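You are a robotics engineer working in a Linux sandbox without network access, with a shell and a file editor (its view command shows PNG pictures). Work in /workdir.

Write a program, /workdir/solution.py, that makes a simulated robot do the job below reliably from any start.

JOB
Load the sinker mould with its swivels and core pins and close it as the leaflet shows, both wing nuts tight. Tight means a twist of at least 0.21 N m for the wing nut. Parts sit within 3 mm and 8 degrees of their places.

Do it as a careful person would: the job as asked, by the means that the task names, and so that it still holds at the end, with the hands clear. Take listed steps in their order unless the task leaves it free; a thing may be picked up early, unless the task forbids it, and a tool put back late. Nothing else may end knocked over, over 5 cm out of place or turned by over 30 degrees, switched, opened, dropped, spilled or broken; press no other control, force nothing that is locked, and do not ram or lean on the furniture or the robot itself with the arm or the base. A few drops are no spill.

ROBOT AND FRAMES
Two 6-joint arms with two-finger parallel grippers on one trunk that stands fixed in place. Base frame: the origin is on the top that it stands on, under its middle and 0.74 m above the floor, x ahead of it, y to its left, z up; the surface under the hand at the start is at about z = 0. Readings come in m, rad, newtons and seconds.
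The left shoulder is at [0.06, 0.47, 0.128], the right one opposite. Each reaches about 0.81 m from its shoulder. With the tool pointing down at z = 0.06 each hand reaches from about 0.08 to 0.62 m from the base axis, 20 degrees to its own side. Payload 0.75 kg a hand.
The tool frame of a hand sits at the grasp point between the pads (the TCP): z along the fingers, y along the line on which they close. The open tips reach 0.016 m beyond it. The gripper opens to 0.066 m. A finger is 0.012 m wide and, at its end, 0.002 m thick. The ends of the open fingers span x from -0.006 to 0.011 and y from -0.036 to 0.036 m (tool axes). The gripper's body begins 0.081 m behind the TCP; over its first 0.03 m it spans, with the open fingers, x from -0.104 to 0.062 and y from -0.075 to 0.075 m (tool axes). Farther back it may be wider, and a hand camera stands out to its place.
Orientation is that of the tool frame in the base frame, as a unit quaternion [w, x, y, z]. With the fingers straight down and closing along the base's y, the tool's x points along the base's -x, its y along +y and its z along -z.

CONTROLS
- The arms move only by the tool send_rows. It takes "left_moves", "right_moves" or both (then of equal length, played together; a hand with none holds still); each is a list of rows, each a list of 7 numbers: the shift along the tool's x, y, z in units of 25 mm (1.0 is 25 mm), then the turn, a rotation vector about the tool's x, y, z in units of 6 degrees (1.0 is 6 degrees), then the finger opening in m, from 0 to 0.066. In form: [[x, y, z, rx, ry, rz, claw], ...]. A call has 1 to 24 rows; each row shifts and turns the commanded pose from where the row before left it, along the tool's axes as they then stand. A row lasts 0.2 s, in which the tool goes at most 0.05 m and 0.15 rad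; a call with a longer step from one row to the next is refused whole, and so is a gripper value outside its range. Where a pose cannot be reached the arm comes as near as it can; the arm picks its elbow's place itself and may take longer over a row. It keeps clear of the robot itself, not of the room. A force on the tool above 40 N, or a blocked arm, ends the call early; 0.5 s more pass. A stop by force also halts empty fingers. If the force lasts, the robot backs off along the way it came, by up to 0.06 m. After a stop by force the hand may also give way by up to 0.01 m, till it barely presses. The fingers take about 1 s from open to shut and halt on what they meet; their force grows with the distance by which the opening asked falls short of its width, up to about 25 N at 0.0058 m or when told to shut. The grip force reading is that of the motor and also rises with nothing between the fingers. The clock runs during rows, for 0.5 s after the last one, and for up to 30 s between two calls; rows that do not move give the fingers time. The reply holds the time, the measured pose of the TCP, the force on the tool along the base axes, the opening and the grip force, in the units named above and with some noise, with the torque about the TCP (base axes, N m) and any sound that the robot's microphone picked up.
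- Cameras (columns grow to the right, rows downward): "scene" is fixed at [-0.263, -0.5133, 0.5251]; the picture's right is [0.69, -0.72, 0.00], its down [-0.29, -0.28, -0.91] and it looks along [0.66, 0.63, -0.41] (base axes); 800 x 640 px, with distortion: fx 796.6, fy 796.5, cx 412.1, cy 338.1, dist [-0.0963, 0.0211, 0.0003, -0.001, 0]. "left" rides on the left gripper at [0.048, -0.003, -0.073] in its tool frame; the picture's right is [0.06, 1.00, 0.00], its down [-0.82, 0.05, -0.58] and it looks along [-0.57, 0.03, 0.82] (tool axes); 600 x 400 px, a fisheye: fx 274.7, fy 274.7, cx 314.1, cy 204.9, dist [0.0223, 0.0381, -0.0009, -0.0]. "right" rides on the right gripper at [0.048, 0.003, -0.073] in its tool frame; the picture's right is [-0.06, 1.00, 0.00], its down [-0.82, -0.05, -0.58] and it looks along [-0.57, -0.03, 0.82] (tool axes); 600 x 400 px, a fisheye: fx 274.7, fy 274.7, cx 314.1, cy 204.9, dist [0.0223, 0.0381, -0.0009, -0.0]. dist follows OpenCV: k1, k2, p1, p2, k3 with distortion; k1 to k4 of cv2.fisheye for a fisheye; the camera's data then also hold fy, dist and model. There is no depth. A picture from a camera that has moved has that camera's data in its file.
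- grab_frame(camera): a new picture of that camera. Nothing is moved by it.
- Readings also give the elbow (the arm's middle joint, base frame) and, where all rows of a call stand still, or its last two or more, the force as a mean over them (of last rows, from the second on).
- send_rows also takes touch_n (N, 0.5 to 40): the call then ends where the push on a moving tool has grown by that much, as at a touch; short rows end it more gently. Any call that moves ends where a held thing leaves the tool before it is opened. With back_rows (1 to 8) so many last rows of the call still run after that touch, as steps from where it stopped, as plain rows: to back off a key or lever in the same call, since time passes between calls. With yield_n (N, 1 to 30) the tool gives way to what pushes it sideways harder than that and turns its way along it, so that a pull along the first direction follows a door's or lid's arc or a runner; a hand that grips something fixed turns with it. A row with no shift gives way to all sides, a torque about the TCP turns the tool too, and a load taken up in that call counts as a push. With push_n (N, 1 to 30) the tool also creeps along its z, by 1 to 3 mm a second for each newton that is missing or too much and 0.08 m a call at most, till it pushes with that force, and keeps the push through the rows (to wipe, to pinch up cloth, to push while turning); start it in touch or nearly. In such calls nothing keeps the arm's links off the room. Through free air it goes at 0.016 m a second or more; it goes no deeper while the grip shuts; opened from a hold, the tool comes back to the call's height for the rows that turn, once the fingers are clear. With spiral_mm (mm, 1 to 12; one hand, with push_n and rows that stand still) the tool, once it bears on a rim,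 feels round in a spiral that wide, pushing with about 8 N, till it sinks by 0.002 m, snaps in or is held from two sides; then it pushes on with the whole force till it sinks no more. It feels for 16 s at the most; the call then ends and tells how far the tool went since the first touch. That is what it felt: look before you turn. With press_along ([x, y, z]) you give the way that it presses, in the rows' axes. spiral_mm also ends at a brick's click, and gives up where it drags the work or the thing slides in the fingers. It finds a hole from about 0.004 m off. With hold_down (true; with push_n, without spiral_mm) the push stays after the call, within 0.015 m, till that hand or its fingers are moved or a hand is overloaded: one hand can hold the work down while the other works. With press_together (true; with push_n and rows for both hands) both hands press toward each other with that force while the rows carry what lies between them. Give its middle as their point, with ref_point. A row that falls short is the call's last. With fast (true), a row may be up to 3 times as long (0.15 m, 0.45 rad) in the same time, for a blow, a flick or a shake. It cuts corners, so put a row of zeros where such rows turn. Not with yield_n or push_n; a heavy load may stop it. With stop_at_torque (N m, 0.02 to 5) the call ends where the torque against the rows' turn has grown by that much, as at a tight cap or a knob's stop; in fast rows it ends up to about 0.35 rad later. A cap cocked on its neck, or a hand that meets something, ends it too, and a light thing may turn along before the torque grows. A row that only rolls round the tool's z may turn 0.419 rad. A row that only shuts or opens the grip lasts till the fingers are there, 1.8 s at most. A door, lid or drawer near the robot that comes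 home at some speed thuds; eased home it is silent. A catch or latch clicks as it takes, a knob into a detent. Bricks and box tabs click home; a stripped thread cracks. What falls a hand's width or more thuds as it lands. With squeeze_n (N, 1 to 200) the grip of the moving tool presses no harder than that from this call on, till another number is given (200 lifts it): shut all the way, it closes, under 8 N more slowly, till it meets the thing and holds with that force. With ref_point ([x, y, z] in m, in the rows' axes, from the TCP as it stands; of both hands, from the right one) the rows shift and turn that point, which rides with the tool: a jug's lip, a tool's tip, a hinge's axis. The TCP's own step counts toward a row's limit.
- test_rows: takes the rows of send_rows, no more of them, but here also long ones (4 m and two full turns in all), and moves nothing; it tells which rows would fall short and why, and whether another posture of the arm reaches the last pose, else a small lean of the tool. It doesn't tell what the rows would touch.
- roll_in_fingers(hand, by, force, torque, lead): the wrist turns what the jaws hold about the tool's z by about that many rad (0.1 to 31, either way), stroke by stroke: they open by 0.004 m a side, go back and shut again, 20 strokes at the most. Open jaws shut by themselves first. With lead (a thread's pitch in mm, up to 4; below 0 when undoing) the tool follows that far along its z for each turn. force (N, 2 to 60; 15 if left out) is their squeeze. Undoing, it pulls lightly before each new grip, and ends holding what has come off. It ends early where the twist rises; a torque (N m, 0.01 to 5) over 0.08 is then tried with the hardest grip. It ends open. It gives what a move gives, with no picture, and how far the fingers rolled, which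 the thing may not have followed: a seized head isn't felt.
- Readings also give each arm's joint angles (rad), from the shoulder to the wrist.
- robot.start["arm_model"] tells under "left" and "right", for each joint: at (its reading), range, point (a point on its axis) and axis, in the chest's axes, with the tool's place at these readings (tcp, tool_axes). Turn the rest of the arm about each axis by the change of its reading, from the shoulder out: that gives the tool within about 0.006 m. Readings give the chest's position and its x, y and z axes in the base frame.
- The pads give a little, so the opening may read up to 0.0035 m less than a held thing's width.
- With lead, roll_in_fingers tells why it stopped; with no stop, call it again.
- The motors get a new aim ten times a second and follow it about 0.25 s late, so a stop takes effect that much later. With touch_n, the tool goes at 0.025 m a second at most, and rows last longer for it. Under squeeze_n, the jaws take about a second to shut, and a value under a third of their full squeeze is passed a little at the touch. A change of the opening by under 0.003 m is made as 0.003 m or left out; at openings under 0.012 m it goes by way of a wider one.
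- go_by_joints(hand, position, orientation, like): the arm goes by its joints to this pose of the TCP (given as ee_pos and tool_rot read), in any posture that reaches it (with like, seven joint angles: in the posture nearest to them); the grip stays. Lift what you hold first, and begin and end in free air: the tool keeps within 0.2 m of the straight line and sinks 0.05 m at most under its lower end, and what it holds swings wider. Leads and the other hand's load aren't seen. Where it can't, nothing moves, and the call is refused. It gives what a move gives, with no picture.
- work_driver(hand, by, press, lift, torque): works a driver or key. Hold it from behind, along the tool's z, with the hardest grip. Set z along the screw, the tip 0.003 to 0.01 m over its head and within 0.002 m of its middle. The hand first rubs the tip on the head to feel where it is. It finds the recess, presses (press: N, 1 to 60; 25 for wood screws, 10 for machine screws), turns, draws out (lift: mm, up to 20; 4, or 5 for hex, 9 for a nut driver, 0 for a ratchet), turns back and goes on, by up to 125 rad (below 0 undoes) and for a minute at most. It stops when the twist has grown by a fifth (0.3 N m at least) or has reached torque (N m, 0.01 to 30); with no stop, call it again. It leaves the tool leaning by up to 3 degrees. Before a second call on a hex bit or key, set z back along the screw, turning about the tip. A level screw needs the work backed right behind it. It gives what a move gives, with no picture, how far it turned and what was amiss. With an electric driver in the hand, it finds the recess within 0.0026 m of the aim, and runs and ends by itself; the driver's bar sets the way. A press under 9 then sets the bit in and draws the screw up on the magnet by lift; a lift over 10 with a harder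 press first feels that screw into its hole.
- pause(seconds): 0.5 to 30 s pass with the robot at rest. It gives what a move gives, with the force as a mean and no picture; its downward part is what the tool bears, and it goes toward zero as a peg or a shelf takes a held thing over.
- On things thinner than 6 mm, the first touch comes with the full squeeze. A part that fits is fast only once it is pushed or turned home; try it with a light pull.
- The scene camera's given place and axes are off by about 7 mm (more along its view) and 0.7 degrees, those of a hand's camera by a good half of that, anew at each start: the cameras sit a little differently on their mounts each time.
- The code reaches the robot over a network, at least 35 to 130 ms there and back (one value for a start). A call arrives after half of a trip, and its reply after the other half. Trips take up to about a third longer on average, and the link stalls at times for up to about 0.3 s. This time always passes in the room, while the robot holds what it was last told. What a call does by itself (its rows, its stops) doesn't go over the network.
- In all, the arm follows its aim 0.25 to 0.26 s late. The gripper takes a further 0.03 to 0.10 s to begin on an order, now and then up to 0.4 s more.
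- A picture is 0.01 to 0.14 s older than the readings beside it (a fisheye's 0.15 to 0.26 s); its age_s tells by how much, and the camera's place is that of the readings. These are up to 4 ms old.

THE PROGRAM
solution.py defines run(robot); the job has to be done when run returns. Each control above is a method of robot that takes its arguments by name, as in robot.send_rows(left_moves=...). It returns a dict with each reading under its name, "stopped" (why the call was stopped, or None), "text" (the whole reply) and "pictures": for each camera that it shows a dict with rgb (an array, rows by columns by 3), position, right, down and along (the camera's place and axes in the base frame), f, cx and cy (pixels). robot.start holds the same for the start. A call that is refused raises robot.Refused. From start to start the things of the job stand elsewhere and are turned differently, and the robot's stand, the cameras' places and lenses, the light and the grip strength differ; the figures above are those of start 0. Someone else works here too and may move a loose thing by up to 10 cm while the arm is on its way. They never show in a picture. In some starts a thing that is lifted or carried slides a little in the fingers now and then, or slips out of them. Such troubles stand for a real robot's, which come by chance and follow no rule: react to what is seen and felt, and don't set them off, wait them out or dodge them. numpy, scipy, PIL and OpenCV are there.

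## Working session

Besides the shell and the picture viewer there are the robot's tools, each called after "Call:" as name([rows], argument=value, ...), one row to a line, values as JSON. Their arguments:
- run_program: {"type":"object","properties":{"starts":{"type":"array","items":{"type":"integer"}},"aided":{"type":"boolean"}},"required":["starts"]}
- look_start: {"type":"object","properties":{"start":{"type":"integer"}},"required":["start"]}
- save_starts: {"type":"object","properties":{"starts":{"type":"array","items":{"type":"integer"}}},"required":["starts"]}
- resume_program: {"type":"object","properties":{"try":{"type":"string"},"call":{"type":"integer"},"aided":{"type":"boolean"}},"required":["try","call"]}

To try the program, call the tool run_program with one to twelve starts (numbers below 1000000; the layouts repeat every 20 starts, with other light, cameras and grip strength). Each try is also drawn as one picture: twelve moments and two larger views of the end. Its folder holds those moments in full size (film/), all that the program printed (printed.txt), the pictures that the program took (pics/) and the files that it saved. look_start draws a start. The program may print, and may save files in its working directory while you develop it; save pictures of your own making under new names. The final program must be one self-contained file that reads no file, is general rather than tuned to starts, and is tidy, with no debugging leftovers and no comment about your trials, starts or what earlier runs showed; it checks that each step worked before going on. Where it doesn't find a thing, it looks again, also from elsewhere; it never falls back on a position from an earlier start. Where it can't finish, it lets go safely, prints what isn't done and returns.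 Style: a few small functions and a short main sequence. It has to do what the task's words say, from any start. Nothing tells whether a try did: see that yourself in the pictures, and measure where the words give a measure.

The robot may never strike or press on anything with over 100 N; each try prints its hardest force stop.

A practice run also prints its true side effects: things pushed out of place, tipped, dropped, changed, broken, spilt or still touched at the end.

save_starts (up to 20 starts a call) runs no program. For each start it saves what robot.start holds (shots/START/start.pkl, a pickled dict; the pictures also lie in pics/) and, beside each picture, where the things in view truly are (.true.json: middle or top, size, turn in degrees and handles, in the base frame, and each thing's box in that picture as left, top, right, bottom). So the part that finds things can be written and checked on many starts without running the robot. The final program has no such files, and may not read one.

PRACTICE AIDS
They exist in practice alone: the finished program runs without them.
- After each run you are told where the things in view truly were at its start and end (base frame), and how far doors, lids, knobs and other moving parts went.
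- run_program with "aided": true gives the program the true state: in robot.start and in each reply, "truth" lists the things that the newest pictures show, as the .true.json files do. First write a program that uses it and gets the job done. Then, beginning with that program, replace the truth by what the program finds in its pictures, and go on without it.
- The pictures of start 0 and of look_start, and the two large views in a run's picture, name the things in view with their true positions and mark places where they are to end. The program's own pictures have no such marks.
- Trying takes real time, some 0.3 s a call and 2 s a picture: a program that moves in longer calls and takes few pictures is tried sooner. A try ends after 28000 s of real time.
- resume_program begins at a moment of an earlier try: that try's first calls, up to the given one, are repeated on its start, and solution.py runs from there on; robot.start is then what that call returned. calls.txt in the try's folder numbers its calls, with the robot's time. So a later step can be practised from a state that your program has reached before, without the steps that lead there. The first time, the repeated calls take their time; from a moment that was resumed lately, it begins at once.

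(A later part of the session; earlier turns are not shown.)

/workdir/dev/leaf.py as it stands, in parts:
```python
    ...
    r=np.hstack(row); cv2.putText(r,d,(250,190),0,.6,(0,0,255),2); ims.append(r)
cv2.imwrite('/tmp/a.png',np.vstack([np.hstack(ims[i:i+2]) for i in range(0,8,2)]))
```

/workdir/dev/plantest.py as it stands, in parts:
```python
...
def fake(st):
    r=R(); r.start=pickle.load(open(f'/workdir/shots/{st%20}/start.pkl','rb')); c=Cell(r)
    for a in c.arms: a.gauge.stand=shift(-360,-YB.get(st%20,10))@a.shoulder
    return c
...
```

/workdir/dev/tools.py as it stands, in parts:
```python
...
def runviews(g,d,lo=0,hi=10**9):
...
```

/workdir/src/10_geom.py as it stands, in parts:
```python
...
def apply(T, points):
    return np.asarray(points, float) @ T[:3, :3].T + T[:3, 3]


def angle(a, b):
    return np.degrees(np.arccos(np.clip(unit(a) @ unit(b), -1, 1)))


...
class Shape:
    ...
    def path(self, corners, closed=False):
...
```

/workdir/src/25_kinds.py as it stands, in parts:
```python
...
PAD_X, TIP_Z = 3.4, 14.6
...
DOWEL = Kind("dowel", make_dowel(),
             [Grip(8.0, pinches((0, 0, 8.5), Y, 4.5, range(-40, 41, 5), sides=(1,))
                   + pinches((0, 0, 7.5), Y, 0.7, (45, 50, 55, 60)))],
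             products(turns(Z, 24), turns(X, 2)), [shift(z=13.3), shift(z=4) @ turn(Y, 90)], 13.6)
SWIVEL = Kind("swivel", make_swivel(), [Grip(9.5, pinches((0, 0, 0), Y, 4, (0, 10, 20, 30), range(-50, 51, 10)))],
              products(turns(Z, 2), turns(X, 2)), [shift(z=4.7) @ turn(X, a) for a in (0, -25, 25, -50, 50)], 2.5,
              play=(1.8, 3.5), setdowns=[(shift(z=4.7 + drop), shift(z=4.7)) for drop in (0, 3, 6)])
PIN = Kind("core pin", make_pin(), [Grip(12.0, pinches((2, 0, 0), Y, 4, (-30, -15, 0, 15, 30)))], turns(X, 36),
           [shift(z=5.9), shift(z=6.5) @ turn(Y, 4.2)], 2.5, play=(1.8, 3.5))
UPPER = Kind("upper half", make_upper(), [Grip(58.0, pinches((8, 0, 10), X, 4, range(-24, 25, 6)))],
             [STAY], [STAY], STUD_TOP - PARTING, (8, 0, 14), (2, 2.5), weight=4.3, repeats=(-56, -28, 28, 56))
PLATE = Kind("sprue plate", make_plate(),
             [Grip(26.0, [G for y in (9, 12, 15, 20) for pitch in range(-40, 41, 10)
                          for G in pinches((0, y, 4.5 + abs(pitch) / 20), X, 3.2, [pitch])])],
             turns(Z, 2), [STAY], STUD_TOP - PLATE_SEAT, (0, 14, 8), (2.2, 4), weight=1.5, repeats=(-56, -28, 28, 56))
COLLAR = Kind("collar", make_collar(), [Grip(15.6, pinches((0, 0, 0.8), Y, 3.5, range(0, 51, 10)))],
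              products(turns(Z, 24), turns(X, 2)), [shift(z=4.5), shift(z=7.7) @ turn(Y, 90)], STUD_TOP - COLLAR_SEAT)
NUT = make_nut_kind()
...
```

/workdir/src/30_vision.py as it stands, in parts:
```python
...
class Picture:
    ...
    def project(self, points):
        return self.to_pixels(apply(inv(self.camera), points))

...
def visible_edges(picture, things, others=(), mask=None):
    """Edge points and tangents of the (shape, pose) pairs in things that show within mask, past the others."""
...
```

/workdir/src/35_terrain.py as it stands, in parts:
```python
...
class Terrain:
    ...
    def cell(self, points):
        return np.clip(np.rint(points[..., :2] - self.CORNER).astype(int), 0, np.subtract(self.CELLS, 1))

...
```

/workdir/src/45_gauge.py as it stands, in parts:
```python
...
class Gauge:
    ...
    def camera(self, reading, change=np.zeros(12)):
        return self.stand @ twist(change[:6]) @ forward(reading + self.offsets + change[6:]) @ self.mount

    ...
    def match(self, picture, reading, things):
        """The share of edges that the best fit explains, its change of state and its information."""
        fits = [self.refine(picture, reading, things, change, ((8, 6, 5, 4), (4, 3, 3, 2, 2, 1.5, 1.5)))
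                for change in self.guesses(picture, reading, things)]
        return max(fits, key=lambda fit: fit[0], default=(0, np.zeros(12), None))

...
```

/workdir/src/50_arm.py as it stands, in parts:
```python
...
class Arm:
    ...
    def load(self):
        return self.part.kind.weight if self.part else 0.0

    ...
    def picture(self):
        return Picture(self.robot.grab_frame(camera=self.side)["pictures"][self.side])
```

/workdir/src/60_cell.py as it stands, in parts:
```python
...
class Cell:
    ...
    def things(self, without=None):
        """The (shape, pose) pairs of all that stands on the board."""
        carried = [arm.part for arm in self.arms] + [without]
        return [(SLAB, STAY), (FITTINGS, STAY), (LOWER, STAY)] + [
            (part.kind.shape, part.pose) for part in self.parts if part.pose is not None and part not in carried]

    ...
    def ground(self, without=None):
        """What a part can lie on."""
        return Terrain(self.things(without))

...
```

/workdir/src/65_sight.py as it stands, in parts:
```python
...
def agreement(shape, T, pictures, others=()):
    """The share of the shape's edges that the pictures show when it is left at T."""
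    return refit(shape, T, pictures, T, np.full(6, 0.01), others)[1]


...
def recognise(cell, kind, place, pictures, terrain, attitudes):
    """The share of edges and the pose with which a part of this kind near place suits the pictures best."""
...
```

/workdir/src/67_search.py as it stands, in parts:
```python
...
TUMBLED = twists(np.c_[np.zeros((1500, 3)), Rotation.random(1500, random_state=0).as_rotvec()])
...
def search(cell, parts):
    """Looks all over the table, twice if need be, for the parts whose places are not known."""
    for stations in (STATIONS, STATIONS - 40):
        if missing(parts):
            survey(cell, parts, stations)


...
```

```bash
cd /workdir; cat > dev/ids.py <<'E'
import sys; sys.path.insert(0,'/workdir/dev')
import plantest,re
from plantest import *
g=vars(plantest); KINDS={k.name:k for k in (DOWEL,SWIVEL,PIN,UPPER,PLATE,COLLAR,NUT)}
def events(d):
    V={v['n']:v for v in runviews(g,d)}; E={}
    for l in open(d+'/log.txt'):
        m=re.match(r' *(\d+)  recog (.*?) \[(.*?)\] 2 (\d+) ([\d.]+) \[(.*?)\]',l)
        if not m: continue
        n=int(m[1]); place=np.array(m[3].split(),float)
        if n not in V or n-2 not in V or float(m[5])<0.45: continue
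        mid=[np.mean([apply(V[k]['tool'],(0,0,TIP_Z+s)) for k in (n-2,n)],0) for s in (45,100)]
        if min(np.linalg.norm(place-x) for x in mid)>9: continue
        if n not in E or float(m[5])>E[n]['logged']: E[n]=dict(d=d,n=n,kind=m[2],place=place,tumbled=int(m[4])==1500,logged=float(m[5]),at=np.array(m[6].split(),float))
    return V,list(E.values())
def setup(e,V):
    c=fake(1)
    for p,T in zip(c.parts,V[e['n']]['poses']): p.pose=T
    return c,[picture(g,V[k]) for k in (e['n']-2,e['n'])]
if __name__=='__main__':
    out=[]
    for d in sorted(glob.glob('/workdir/runs/03[5-9]_start*')+glob.glob('/workdir/runs/040_start*'))[int(sys.argv[1])::2]:
        V,E=events(d)
        for e in E:
            c,P=setup(e,V); k=KINDS[e['kind']]
            e['share'],e['T']=recognise(c,k,e['place'],P,c.ground(),TUMBLED if e['tumbled'] else k.lying)
            out.append(e)
        print(d,len(E),flush=True)
    pickle.dump(out,open(f'/tmp/ids{sys.argv[1]}.pkl','wb'))
E
(OMP_NUM_THREADS=1 python3 dev/ids.py 0 > /tmp/ids0.log 2>&1 &); OMP_NUM_THREADS=1 timeout 570 python3 dev/ids.py 1 > /tmp/ids1.log 2>&1; cat /tmp/ids0.log /tmp/ids1.log | awk '{s+=$2} END{print NR,s}'; ls /tmp/ids*.pkl
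```

```text
35 201
/tmp/ids1.pkl
```

```bash
cd /workdir; sleep 60; ls /tmp/ids*.pkl; cat > /tmp/nov.py <<'E'
import sys; sys.path.insert(0,'/workdir/dev')
from ids import *
E=pickle.load(open('/tmp/ids0.pkl','rb'))+pickle.load(open('/tmp/ids1.pkl','rb'))
E.sort(key=lambda e:(e['kind'],e['share']))
def unexplained(cell,picture,r):
    points,_=visible_edges(picture,cell.things(),picture.fingers,picture.frame)
    rest=copy(picture); rest.frame=picture.frame.copy()
    for u in picture.project(points).round().astype(int): cv2.circle(rest.frame,tuple(u.tolist()),r,0,-1)
    return rest
cache={}; tiles=[]
for i,e in enumerate(E):
    if e['d'] not in cache: cache[e['d']]={v['n']:v for v in runviews(g,e['d'])}
    c,P=setup(e,cache[e['d']]); k=KINDS[e['kind']]
    e['nov']=[agreement(k.shape,e['T'],[unexplained(c,p,r) for p in P],c.things()) for r in (2,3)]
    e['each']=[agreement(k.shape,e['T'],[p],c.things()) for p in P]
    p=P[0]; u=p.project(apply(e['T'],k.landmark)[None])[0]; h=int(np.clip(22*275/np.linalg.norm(p.camera[:3,3]-e['T'][:3,3]),20,60))
    M=np.array([[50/h,0,50-u[0]*50/h],[0,50/h,50-u[1]*50/h]]); t=cv2.warpAffine((255*(p.rgb[...,::-1]/255.)**0.7).astype(np.uint8),M,(100,100),flags=cv2.INTER_CUBIC)
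    cv2.putText(t,'%d %s%.2f'%(i,e['kind'][0],e['share']),(1,10),0,0.36,(0,255,0),1); cv2.circle(t,(50,50),1,(255,0,255),-1); tiles.append(t)
pickle.dump(E,open('/tmp/E.pkl','wb'))
while len(tiles)%14: tiles.append(0*tiles[0])
im=np.vstack([np.hstack(tiles[i:i+14]) for i in range(0,len(tiles),14)]); cv2.imwrite('/tmp/a.png',im); print(im.shape,len(E))
E
python3 /tmp/nov.py
```

```text
/tmp/ids1.pklTraceback (most recent call last):
  File "/tmp/nov.py", line 3, in <module>
    E=pickle.load(open('/tmp/ids0.pkl','rb'))+pickle.load(open('/tmp/ids1.pkl','rb'))
                  ~~~~^^^^^^^^^^^^^^^^^^^^^^
FileNotFoundError: [Errno 2] No such file or directory: '/tmp/ids0.pkl'
```

```bash
cd /workdir; tail -3 /tmp/ids0.log; pgrep -f ids.py; while pgrep -f "dev/ids.py" >/dev/null; do sleep 5; done; tail -3 /tmp/ids0.log; python3 /tmp/nov.py
```

```text
/workdir/runs/039_start133 16
/workdir/runs/040_start140 5
/workdir/runs/040_start147 5
10924
/workdir/runs/040_start140 5
/workdir/runs/040_start147 5
/workdir/runs/040_start150 28
(1700, 1400, 3) 229
```

View /tmp/a.png

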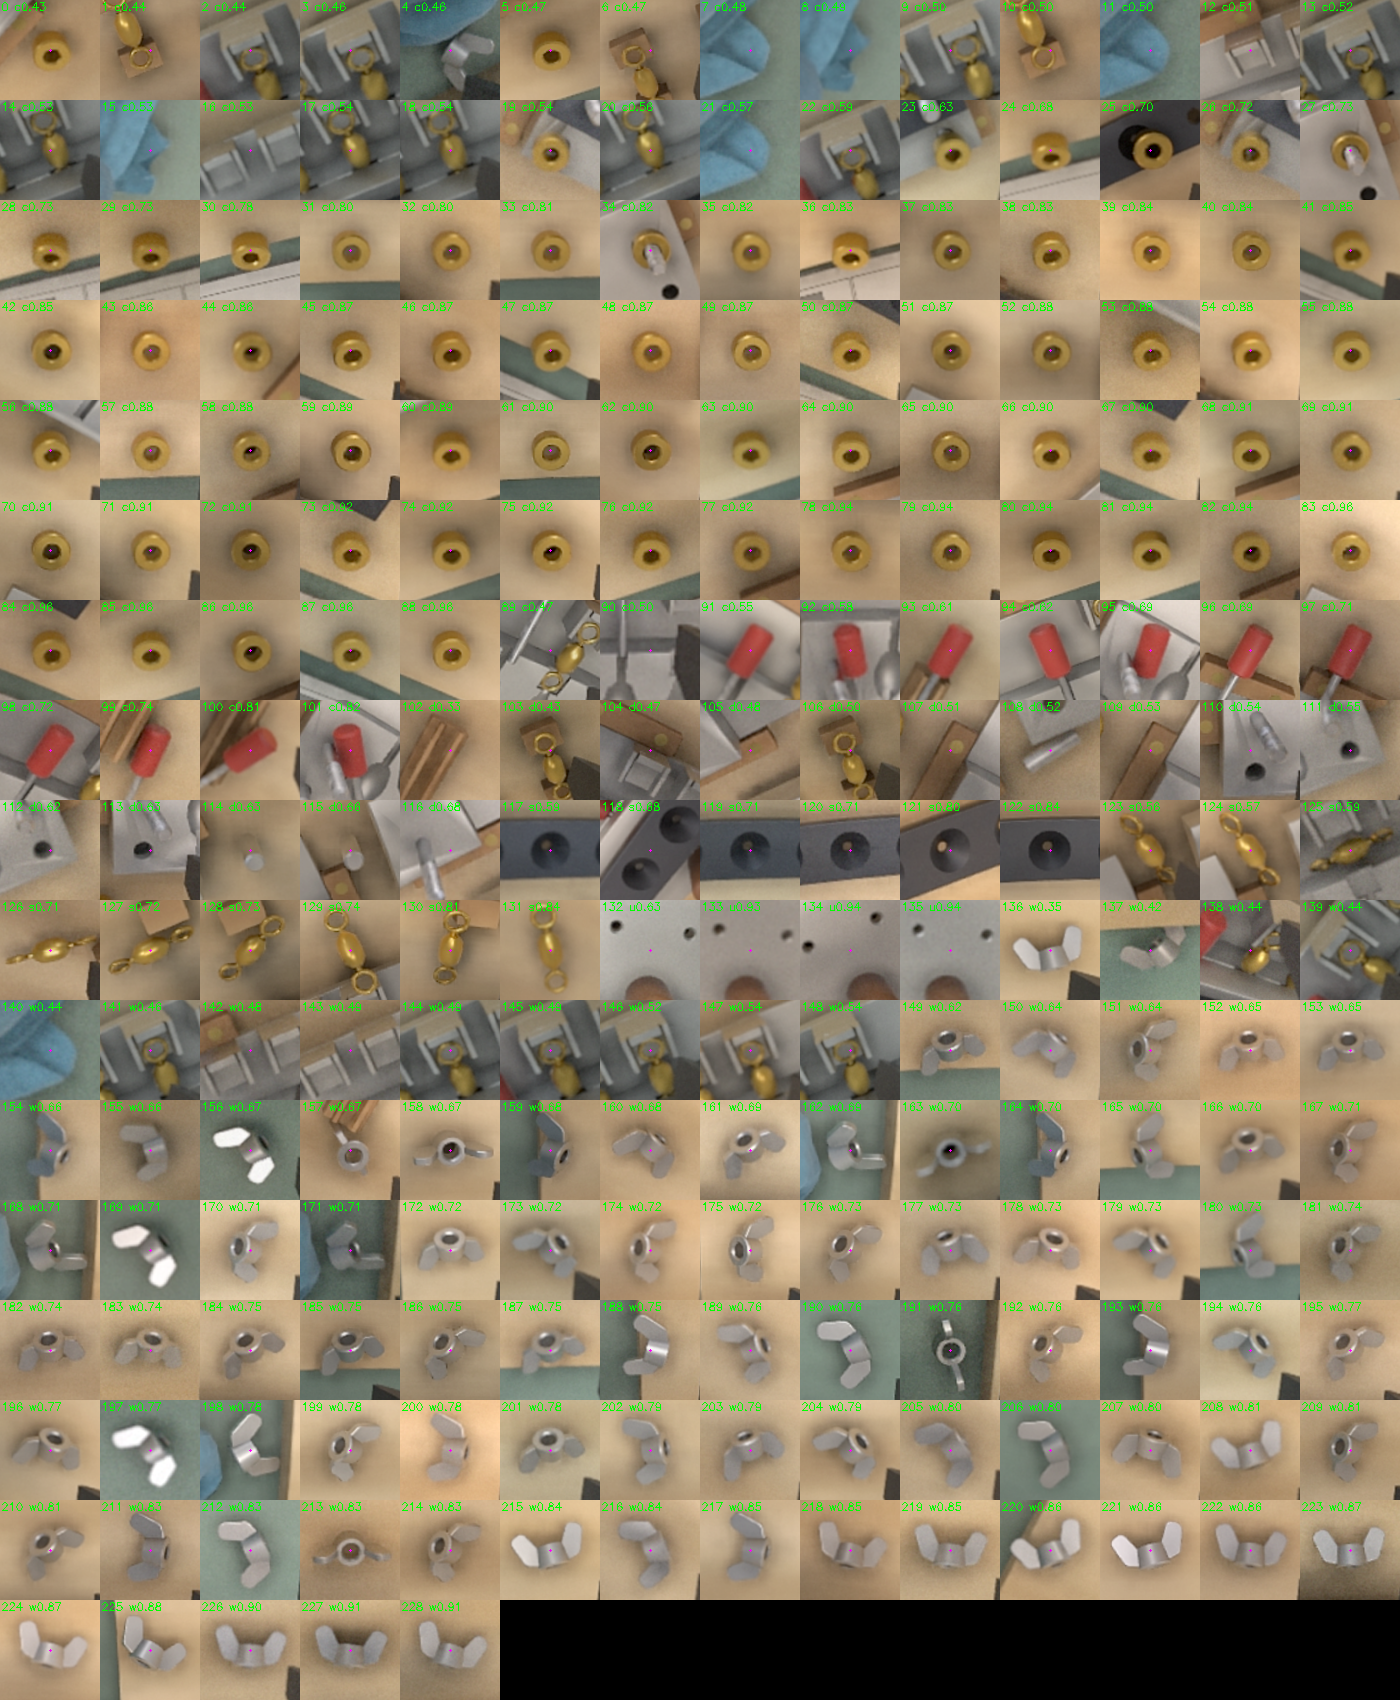

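```bash
cd /workdir; python3 - <<'E'
import pickle,numpy as np
E=pickle.load(open('/tmp/E.pkl','rb'))
def show(ix):
    print('; '.join('%d %s %.2f/%.2f/%.2f e%.2f'%(i,E[i]['d'][-12:].replace('_start',':').split('/')[-1],E[i]['share'],*E[i]['nov'],min(E[i]['each'])) for i in ix))
show(range(0,31)); print(); show(range(89,136)); print(); show(range(136,166))
print([ (i,E[i]['logged']) for i in (0,5,19,136,137)])
print(min(e['nov'][0] for e in E[31:89]),min(e['nov'][0] for e in E[166:]))
E
```

```text
0 037:89 0.43/0.44/0.44 e0.00; 1 039:123 0.44/0.22/0.04 e0.36; 2 040:150 0.44/0.45/0.35 e0.50; 3 040:150 0.46/0.44/0.41 e0.32; 4 036:66 0.46/0.46/0.47 e0.46; 5 039:123 0.47/0.46/0.46 e0.00; 6 039:123 0.47/0.16/0.17 e0.36; 7 039:123 0.48/0.45/0.45 e0.45; 8 037:89 0.49/0.47/0.47 e0.42; 9 040:150 0.50/0.52/0.52 e0.42; 10 037:89 0.50/0.23/0.23 e0.35; 11 040:150 0.50/0.48/0.48 e0.43; 12 037:89 0.51/0.33/0.29 e0.37; 13 040:150 0.52/0.47/0.43 e0.40; 14 040:150 0.53/0.44/0.47 e0.48; 15 039:123 0.53/0.55/0.55 e0.50; 16 040:150 0.53/0.34/0.00 e0.47; 17 040:150 0.54/0.36/0.34 e0.45; 18 040:150 0.54/0.38/0.38 e0.49; 19 040:150 0.54/0.59/0.67 e0.23; 20 040:150 0.56/0.37/0.31 e0.47; 21 040:150 0.57/0.51/0.51 e0.47; 22 040:150 0.59/0.48/0.40 e0.46; 23 040:150 0.63/0.40/0.36 e0.28; 24 035:46 0.68/0.68/0.68 e0.66; 25 038:104 0.70/0.71/0.71 e0.61; 26 040:150 0.72/0.81/0.79 e0.76; 27 038:104 0.73/0.64/0.65 e0.54; 28 039:130 0.73/0.75/0.73 e0.70; 29 036:70 0.73/0.68/0.68 e0.68; 30 040:146 0.78/0.79/0.78 e0.74

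89 039:127 0.47/0.29/0.29 e0.33; 90 039:133 0.50/0.37/0.31 e0.35; 91 039:137 0.55/0.50/0.46 e0.52; 92 039:123 0.58/0.56/0.53 e0.40; 93 038:104 0.61/0.57/0.50 e0.58; 94 039:120 0.62/0.59/0.58 e0.60; 95 039:123 0.69/0.65/0.62 e0.57; 96 039:127 0.69/0.65/0.63 e0.66; 97 039:133 0.71/0.63/0.60 e0.67; 98 039:123 0.72/0.71/0.69 e0.67; 99 039:120 0.74/0.74/0.74 e0.72; 100 039:137 0.81/0.83/0.83 e0.76; 101 039:123 0.82/0.82/0.81 e0.79; 102 039:130 0.33/0.25/0.27 e0.28; 103 039:133 0.43/0.10/0.12 e0.40; 104 039:133 0.47/0.34/0.39 e0.47; 105 039:133 0.48/0.10/0.00 e0.38; 106 039:133 0.50/0.23/0.25 e0.42; 107 039:133 0.51/0.24/0.19 e0.48; 108 039:130 0.52/0.56/0.59 e0.51; 109 039:133 0.53/0.16/0.11 e0.50; 110 039:133 0.54/0.10/0.12 e0.48; 111 039:130 0.55/0.21/0.00 e0.37; 112 039:130 0.62/0.02/0.02 e0.47; 113 039:133 0.63/0.07/0.01 e0.46; 114 039:137 0.63/0.63/0.63 e0.58; 115 039:123 0.66/0.63/0.62 e0.66; 116 039:133 0.68/0.00/0.00 e0.69; 117 038:104 0.59/0.60/0.60 e0.58; 118 038:104 0.68/0.59/0.59 e0.56; 119 038:117 0.71/0.68/0.67 e0.67; 120 040:147 0.71/0.68/0.68 e0.69; 121 040:140 0.80/0.69/0.69 e0.64; 122 038:101 0.84/0.82/0.83 e0.75; 123 039:127 0.56/0.54/0.54 e0.41; 124 039:127 0.57/0.59/0.59 e0.59; 125 039:130 0.59/0.56/0.56 e0.43; 126 039:133 0.71/0.71/0.71 e0.67; 127 039:137 0.72/0.69/0.69 e0.68; 128 039:137 0.73/0.72/0.72 e0.71; 129 039:123 0.74/0.83/0.85 e0.71; 130 039:120 0.81/0.78/0.77 e0.79; 131 039:137 0.84/0.84/0.84 e0.80; 132 038:101 0.63/0.63/0.66 e0.63; 133 038:117 0.93/0.93/0.93 e0.93; 134 038:117 0.94/0.92/0.92 e0.90; 135 038:101 0.94/0.94/0.94 e0.93

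136 036:72 0.35/0.08/0.06 e0.06; 137 036:79 0.42/0.40/0.39 e0.35; 138 040:150 0.44/0.44/0.22 e0.43; 139 040:150 0.44/0.42/0.43 e0.26; 140 040:150 0.44/0.45/0.45 e0.39; 141 040:150 0.46/0.47/0.46 e0.42; 142 038:105 0.48/0.29/0.20 e0.46; 143 038:105 0.49/0.27/0.20 e0.46; 144 040:150 0.49/0.42/0.38 e0.41; 145 040:150 0.49/0.43/0.38 e0.41; 146 040:150 0.52/0.48/0.47 e0.48; 147 035:46 0.54/0.32/0.25 e0.41; 148 040:150 0.54/0.54/0.54 e0.50; 149 040:148 0.62/0.61/0.61 e0.58; 150 035:48 0.64/0.63/0.63 e0.61; 151 039:120 0.64/0.63/0.63 e0.61; 152 038:113 0.65/0.64/0.64 e0.64; 153 040:153 0.65/0.64/0.64 e0.59; 154 035:48 0.66/0.67/0.67 e0.61; 155 036:70 0.66/0.67/0.67 e0.66; 156 036:70 0.67/0.66/0.66 e0.65; 157 035:46 0.67/0.68/0.68 e0.64; 158 038:105 0.67/0.70/0.70 e0.67; 159 036:68 0.68/0.70/0.70 e0.67; 160 035:46 0.68/0.64/0.64 e0.62; 161 037:83 0.69/0.68/0.68 e0.65; 162 040:146 0.69/0.70/0.71 e0.69; 163 040:150 0.70/0.68/0.68 e0.58; 164 040:148 0.70/0.72/0.74 e0.64; 165 037:84 0.70/0.71/0.73 e0.63
[(0, 0.45), (5, 0.47), (19, 0.48), (136, 0.86), (137, 0.78)]
0.7629231910352078 0.3631118915782224
```

```bash
cd /workdir; cat > /tmp/t.py <<'E'
import sys; sys.path.insert(0,'/workdir/dev')
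from ids import *
E=pickle.load(open('/tmp/E.pkl','rb'))
for i,e in enumerate(E):
    if (i>=166 and e['nov'][0]<0.62) or i in (136,137) or e['logged']-e['share']>0.1:
        V={v['n']:v for v in runviews(g,e['d'],e['n']-2,e['n'])}
        print(i,e['d'][-12:],e['n'],e['kind'],e['tumbled'],'logged',e['logged'],e['at'],'now %.2f'%e['share'],e['T'][:3,3].round(1),np.round(e['nov'],2),'known',[p[:3,3].round() for p in V[e['n']]['poses'][10:] if p is not None and np.linalg.norm(p[:3,3]-e['at'])<30])
E
python3 /tmp/t.py
```

```text
102 039_start130 358 dowel False logged 0.45 [ -77.  -166.1   31.8] now 0.33 [ -74.6 -161.6   31. ] [0.25 0.27] known []
136 /036_start72 63 wing nut False logged 0.86 [ -19.8 -342.7   27.2] now 0.35 [ -23.  -344.6   31.5] [0.08 0.06] known [array([ -20., -343.,   27.])]
137 /036_start79 59 wing nut False logged 0.78 [ 173.1 -282.7    7.3] now 0.42 [ 175.1 -289.7   10.8] [0.4  0.39] known []
149 040_start148 59 wing nut False logged 0.81 [ 133.  -358.3   28.6] now 0.62 [ 133.  -358.9   27.1] [0.61 0.61] known []
227 /036_start70 63 wing nut False logged 0.79 [ -18.5 -301.3   26. ] now 0.91 [ -19.3 -301.1   27.9] [0.36 0.  ] known [array([ -19., -301.,   27.])]
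```

```bash
cd /workdir; awk '$1>=46 && $1<=66' runs/036_start79/log.txt | grep -E "recog|look|refit" | cut -c1-150; awk '$1>=55 && $1<=63' runs/040_start148/log.txt | grep -E "recog|look|refit" | cut -c1-150;  cat > /tmp/t.py <<'E'
import sys; sys.path.insert(0,'/workdir/dev')
from ids import *
E=pickle.load(open('/tmp/E.pkl','rb'))
rng=np.random.default_rng(0)
for i in (137,149):
    e=E[i]; V={v['n']:v for v in runviews(g,e['d'],e['n']-2,e['n'])}
    c,P=setup(e,V); gr=c.ground()
    print(i,e['place'],[('%.2f'%r[0],round(angle(r[1][:3,2],Z))) for r in [recognise(c,NUT,e['place']+rng.normal(0,1,3)*(1,1,0),P,gr,NUT.lying) for k in range(8)]])
E
python3 /tmp/t.py
```

```text
  46 look left 0.88 tip [-105.9  224.9  147.7] corr [-0.2  -0.76  0.8 ] open 66.0
  46   refit 0.71 d [-0.98 -0.40 2.07 | -0.0 0.1 0.1] at [-4.98 -8.8   2.36] tilt 0.1 -0.1
  46  recog collar [ 134. -185.   23.] 2 13 0.95 [ 132.2 -186.2   21.7] tilt 4
  49 look right 0.83 tip [ 131.3 -216.7   75.1] corr [ 0.27 -0.21  0.62] open 65.5
  51 look right 0.74 tip [ 106.2 -173.5   74.4] corr [-0.22  1.07 -0.4 ] open 65.5
  51  recog collar [ 134. -185.   23.] 2 13 0.86 [ 132.2 -186.    22.2] tilt 1
  51  recog wing nut [ 134. -185.   23.] 2 84 0.27 [ 131.5 -183.7   18.1] tilt 3
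  51   refit 0.89 d [-0.14 -0.10 -0.15 | 0.4 -0.3 -0.0] at [ 132.09 -186.1    22.35] tilt 0.5 0.3
  51  recog collar [106. -45.  23.] 2 13 0.90 [101.4 -47.   22.1] tilt 2
  53 look right 0.86 tip [103.4 -77.6  77.3] corr [-0.18 -0.69 -0.03] open 65.5
  55 look right 0.77 tip [ 78.8 -34.4  75.8] corr [0.13 0.04 0.22] open 65.5
  55  recog collar [106. -45.  23.] 2 13 0.90 [101.3 -47.   21.9] tilt 2
  55  recog wing nut [106. -45.  23.] 2 84 0.27 [ 99.8 -45.1  16.4] tilt 5
  55   refit 0.86 d [-0.09 -0.07 -0.38 | 0.4 0.3 -0.0] at [101.23 -47.12  22.12] tilt 0.5 -0.3
  55  recog wing nut [ 166. -280.    6.] 2 84 0.77 [ 172.1 -282.7    7.7] tilt 97
  57 look right 0.82 tip [ 148.6 -300.    49.4] corr [-0.34  0.77 -0.02] open 65.5
  59 look right 0.84 tip [ 147.8 -257.7   56.2] corr [ 0.33 -0.73 -0.35] open 65.5
  59  recog wing nut [ 166. -280.    6.] 2 84 0.78 [ 173.1 -282.7    7.3] tilt 101
  59   refit 0.73 d [-0.13 -0.03 0.11 | 0.4 -0.9 -0.1] at [ 173.02 -282.7     7.01] tilt 98.4 13.6
  59  recog wing nut [ -57. -331.   23.] 2 84 0.68 [ -61.8 -330.5   28.2] tilt 120
  61 look right 0.79 tip [ -59.6 -353.5   72. ] corr [-0.07  0.25  0.05] open 65.5
  63 look right 0.78 tip [ -64.  -309.2   72.2] corr [-0.5   0.16  0.03] open 65.5
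  63  recog wing nut [ -57. -331.   23.] 2 84 0.74 [ -61.6 -330.8   26.7] tilt 119
  63   refit 0.74 d [-0.11 0.01 -0.37 | 0.3 0.7 -0.1] at [ -61.72 -330.78   27.13] tilt 118.7 0.3
  65 look right 0.74 tip [ -25.  -376.2   65. ] corr [-0.51 -0.11  0.3 ] open 39.5
  65   refit 0.85 d [-0.06 0.03 0.01 | -0.0 -0.8 -0.3] at [ -61.79 -330.75   27.51] tilt 117.2 0.1
  55 look right 0.83 tip [  17.1 -117.1   81.6] corr [ 0.08 -0.29 -0.43] open 65.5
  55  recog collar [  29. -137.   23.] 2 13 0.87 [  28.5 -140.2   21.2] tilt 6
  55  recog wing nut [  29. -137.   23.] 2 156 0.42 [  30.  -123.1   23.3] tilt 103
  55   refit 0.83 d [0.41 0.09 -0.49 | -0.3 -0.6 -0.0] at [  27.89 -140.14   22.01] tilt 0.7 0.6
  55  recog wing nut [ 120. -422.    5.] 2 156 0.40 [ 120.6 -420.7    4.7] tilt 80
  55  recog wing nut [ 100. -419.    5.] 2 156 0.41 [ 115.7 -412.9    5. ] tilt 90
  55  recog wing nut [ 146. -369.   24.] 2 156 0.77 [ 132.9 -358.3   28.6] tilt 121
  57 look right 0.90 tip [ 145.3 -393.2   79.9] corr [ 0.91 -0.14  0.47] open 65.5
  59 look right 0.93 tip [ 141.5 -349.2   74.9] corr [-0.85 -0.82 -1.23] open 65.5
  59  recog wing nut [ 146. -369.   24.] 2 156 0.81 [ 133.  -358.3   28.6] tilt 120
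  59   refit 0.80 d [-0.02 0.01 0.03 | -0.0 -0.0 -0.0] at [ 132.99 -358.31   28.59] tilt 120.4 -1.0
  59  recog wing nut [ -10. -376.   24.] 2 156 0.76 [ -10.4 -371.3   28.6] tilt 130
  61 look right 0.73 tip [ -10.1 -398.3   71.1] corr [0.9  1.62 0.21] open 65.5
  63 look right 0.80 tip [ -15.7 -356.3   71.8] corr [-0.9  -1.43 -0.49] open 65.5
  63  recog wing nut [ -10. -376.   24.] 2 156 0.68 [ -10.  -371.    27.4] tilt 130
137 [ 166. -280.    6.] [('0.80', 101), ('0.79', 101), ('0.80', 101), ('0.80', 101), ('0.80', 101), ('0.80', 101), ('0.80', 101), ('0.80', 101)]
149 [ 146. -369.   24.] [('0.81', 120), ('0.81', 120), ('0.81', 120), ('0.81', 120), ('0.81', 120), ('0.73', 120), ('0.81', 120), ('0.81', 120)]
```

```bash
cd /workdir; python3 - <<'E'
import re,glob,numpy as np
R=[]
for f in sorted(glob.glob('runs/03[5-9]_*/log.txt')+glob.glob('runs/040_*/log.txt')):
    prev=False;kind=''
    for l in open(f):
        if '=== plan' in l: kind=l.split()[3]
        if prev and 'glide' in l and kind!='screw':
            m=re.search(r'miss \[(.*?)\].*push (\S+)',l); R.append((float(m[1].split()[2]),float(m[2]),kind,f[5:17],l[:4]))
        prev='grip (0,)' in l and float(l.split('->')[1].split()[0])>4
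print(len(R))
for k in (0,1):
    R.sort(key=lambda r:r[k]); print(R[:12]); print(np.percentile([r[k] for r in R],[1,5,50,95]))
E
```

```text
489
[(-17.96, -20.0, 'collar', '040_start150', ' 664'), (-7.23, -7.7, 'sprue', '040_start148', ' 505'), (-6.31, -8.1, 'sprue', '038_start104', ' 669'), (-5.94, -6.9, 'sprue', '037_start89/', ' 641'), (-5.73, -6.7, 'sprue', '037_start84/', ' 508'), (-5.64, -6.9, 'sprue', '037_start85/', ' 476'), (-5.55, -7.1, 'sprue', '038_start113', ' 397'), (-5.43, -5.9, 'wing', '037_start89/', '1033'), (-5.26, -5.0, 'wing', '037_start92/', ' 789'), (-5.18, -6.6, 'sprue', '038_start113', ' 420'), (-4.67, -6.6, 'sprue', '035_start46/', ' 545'), (-4.62, -4.5, 'collar', '037_start92/', ' 632')]
[-5.6508 -4.04   -1.13    0.91  ]
[(-17.96, -20.0, 'collar', '040_start150', ' 664'), (-2.69, -8.2, 'sprue', '038_start105', ' 478'), (-6.31, -8.1, 'sprue', '038_start104', ' 669'), (-7.23, -7.7, 'sprue', '040_start148', ' 505'), (-4.58, -7.7, 'sprue', '038_start101', ' 433'), (-4.51, -7.7, 'sprue', '040_start146', ' 497'), (-4.23, -7.7, 'sprue', '040_start147', ' 490'), (-4.11, -7.5, 'sprue', '040_start150', ' 606'), (-3.77, -7.5, 'sprue', '037_start98/', ' 456'), (-3.91, -7.4, 'sprue', '040_start140', ' 542'), (-2.84, -7.4, 'sprue', '035_start42/', ' 569'), (-3.84, -7.3, 'sprue', '035_start48/', ' 519')]
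[-7.7  -6.76 -5.   -4.  ]
```

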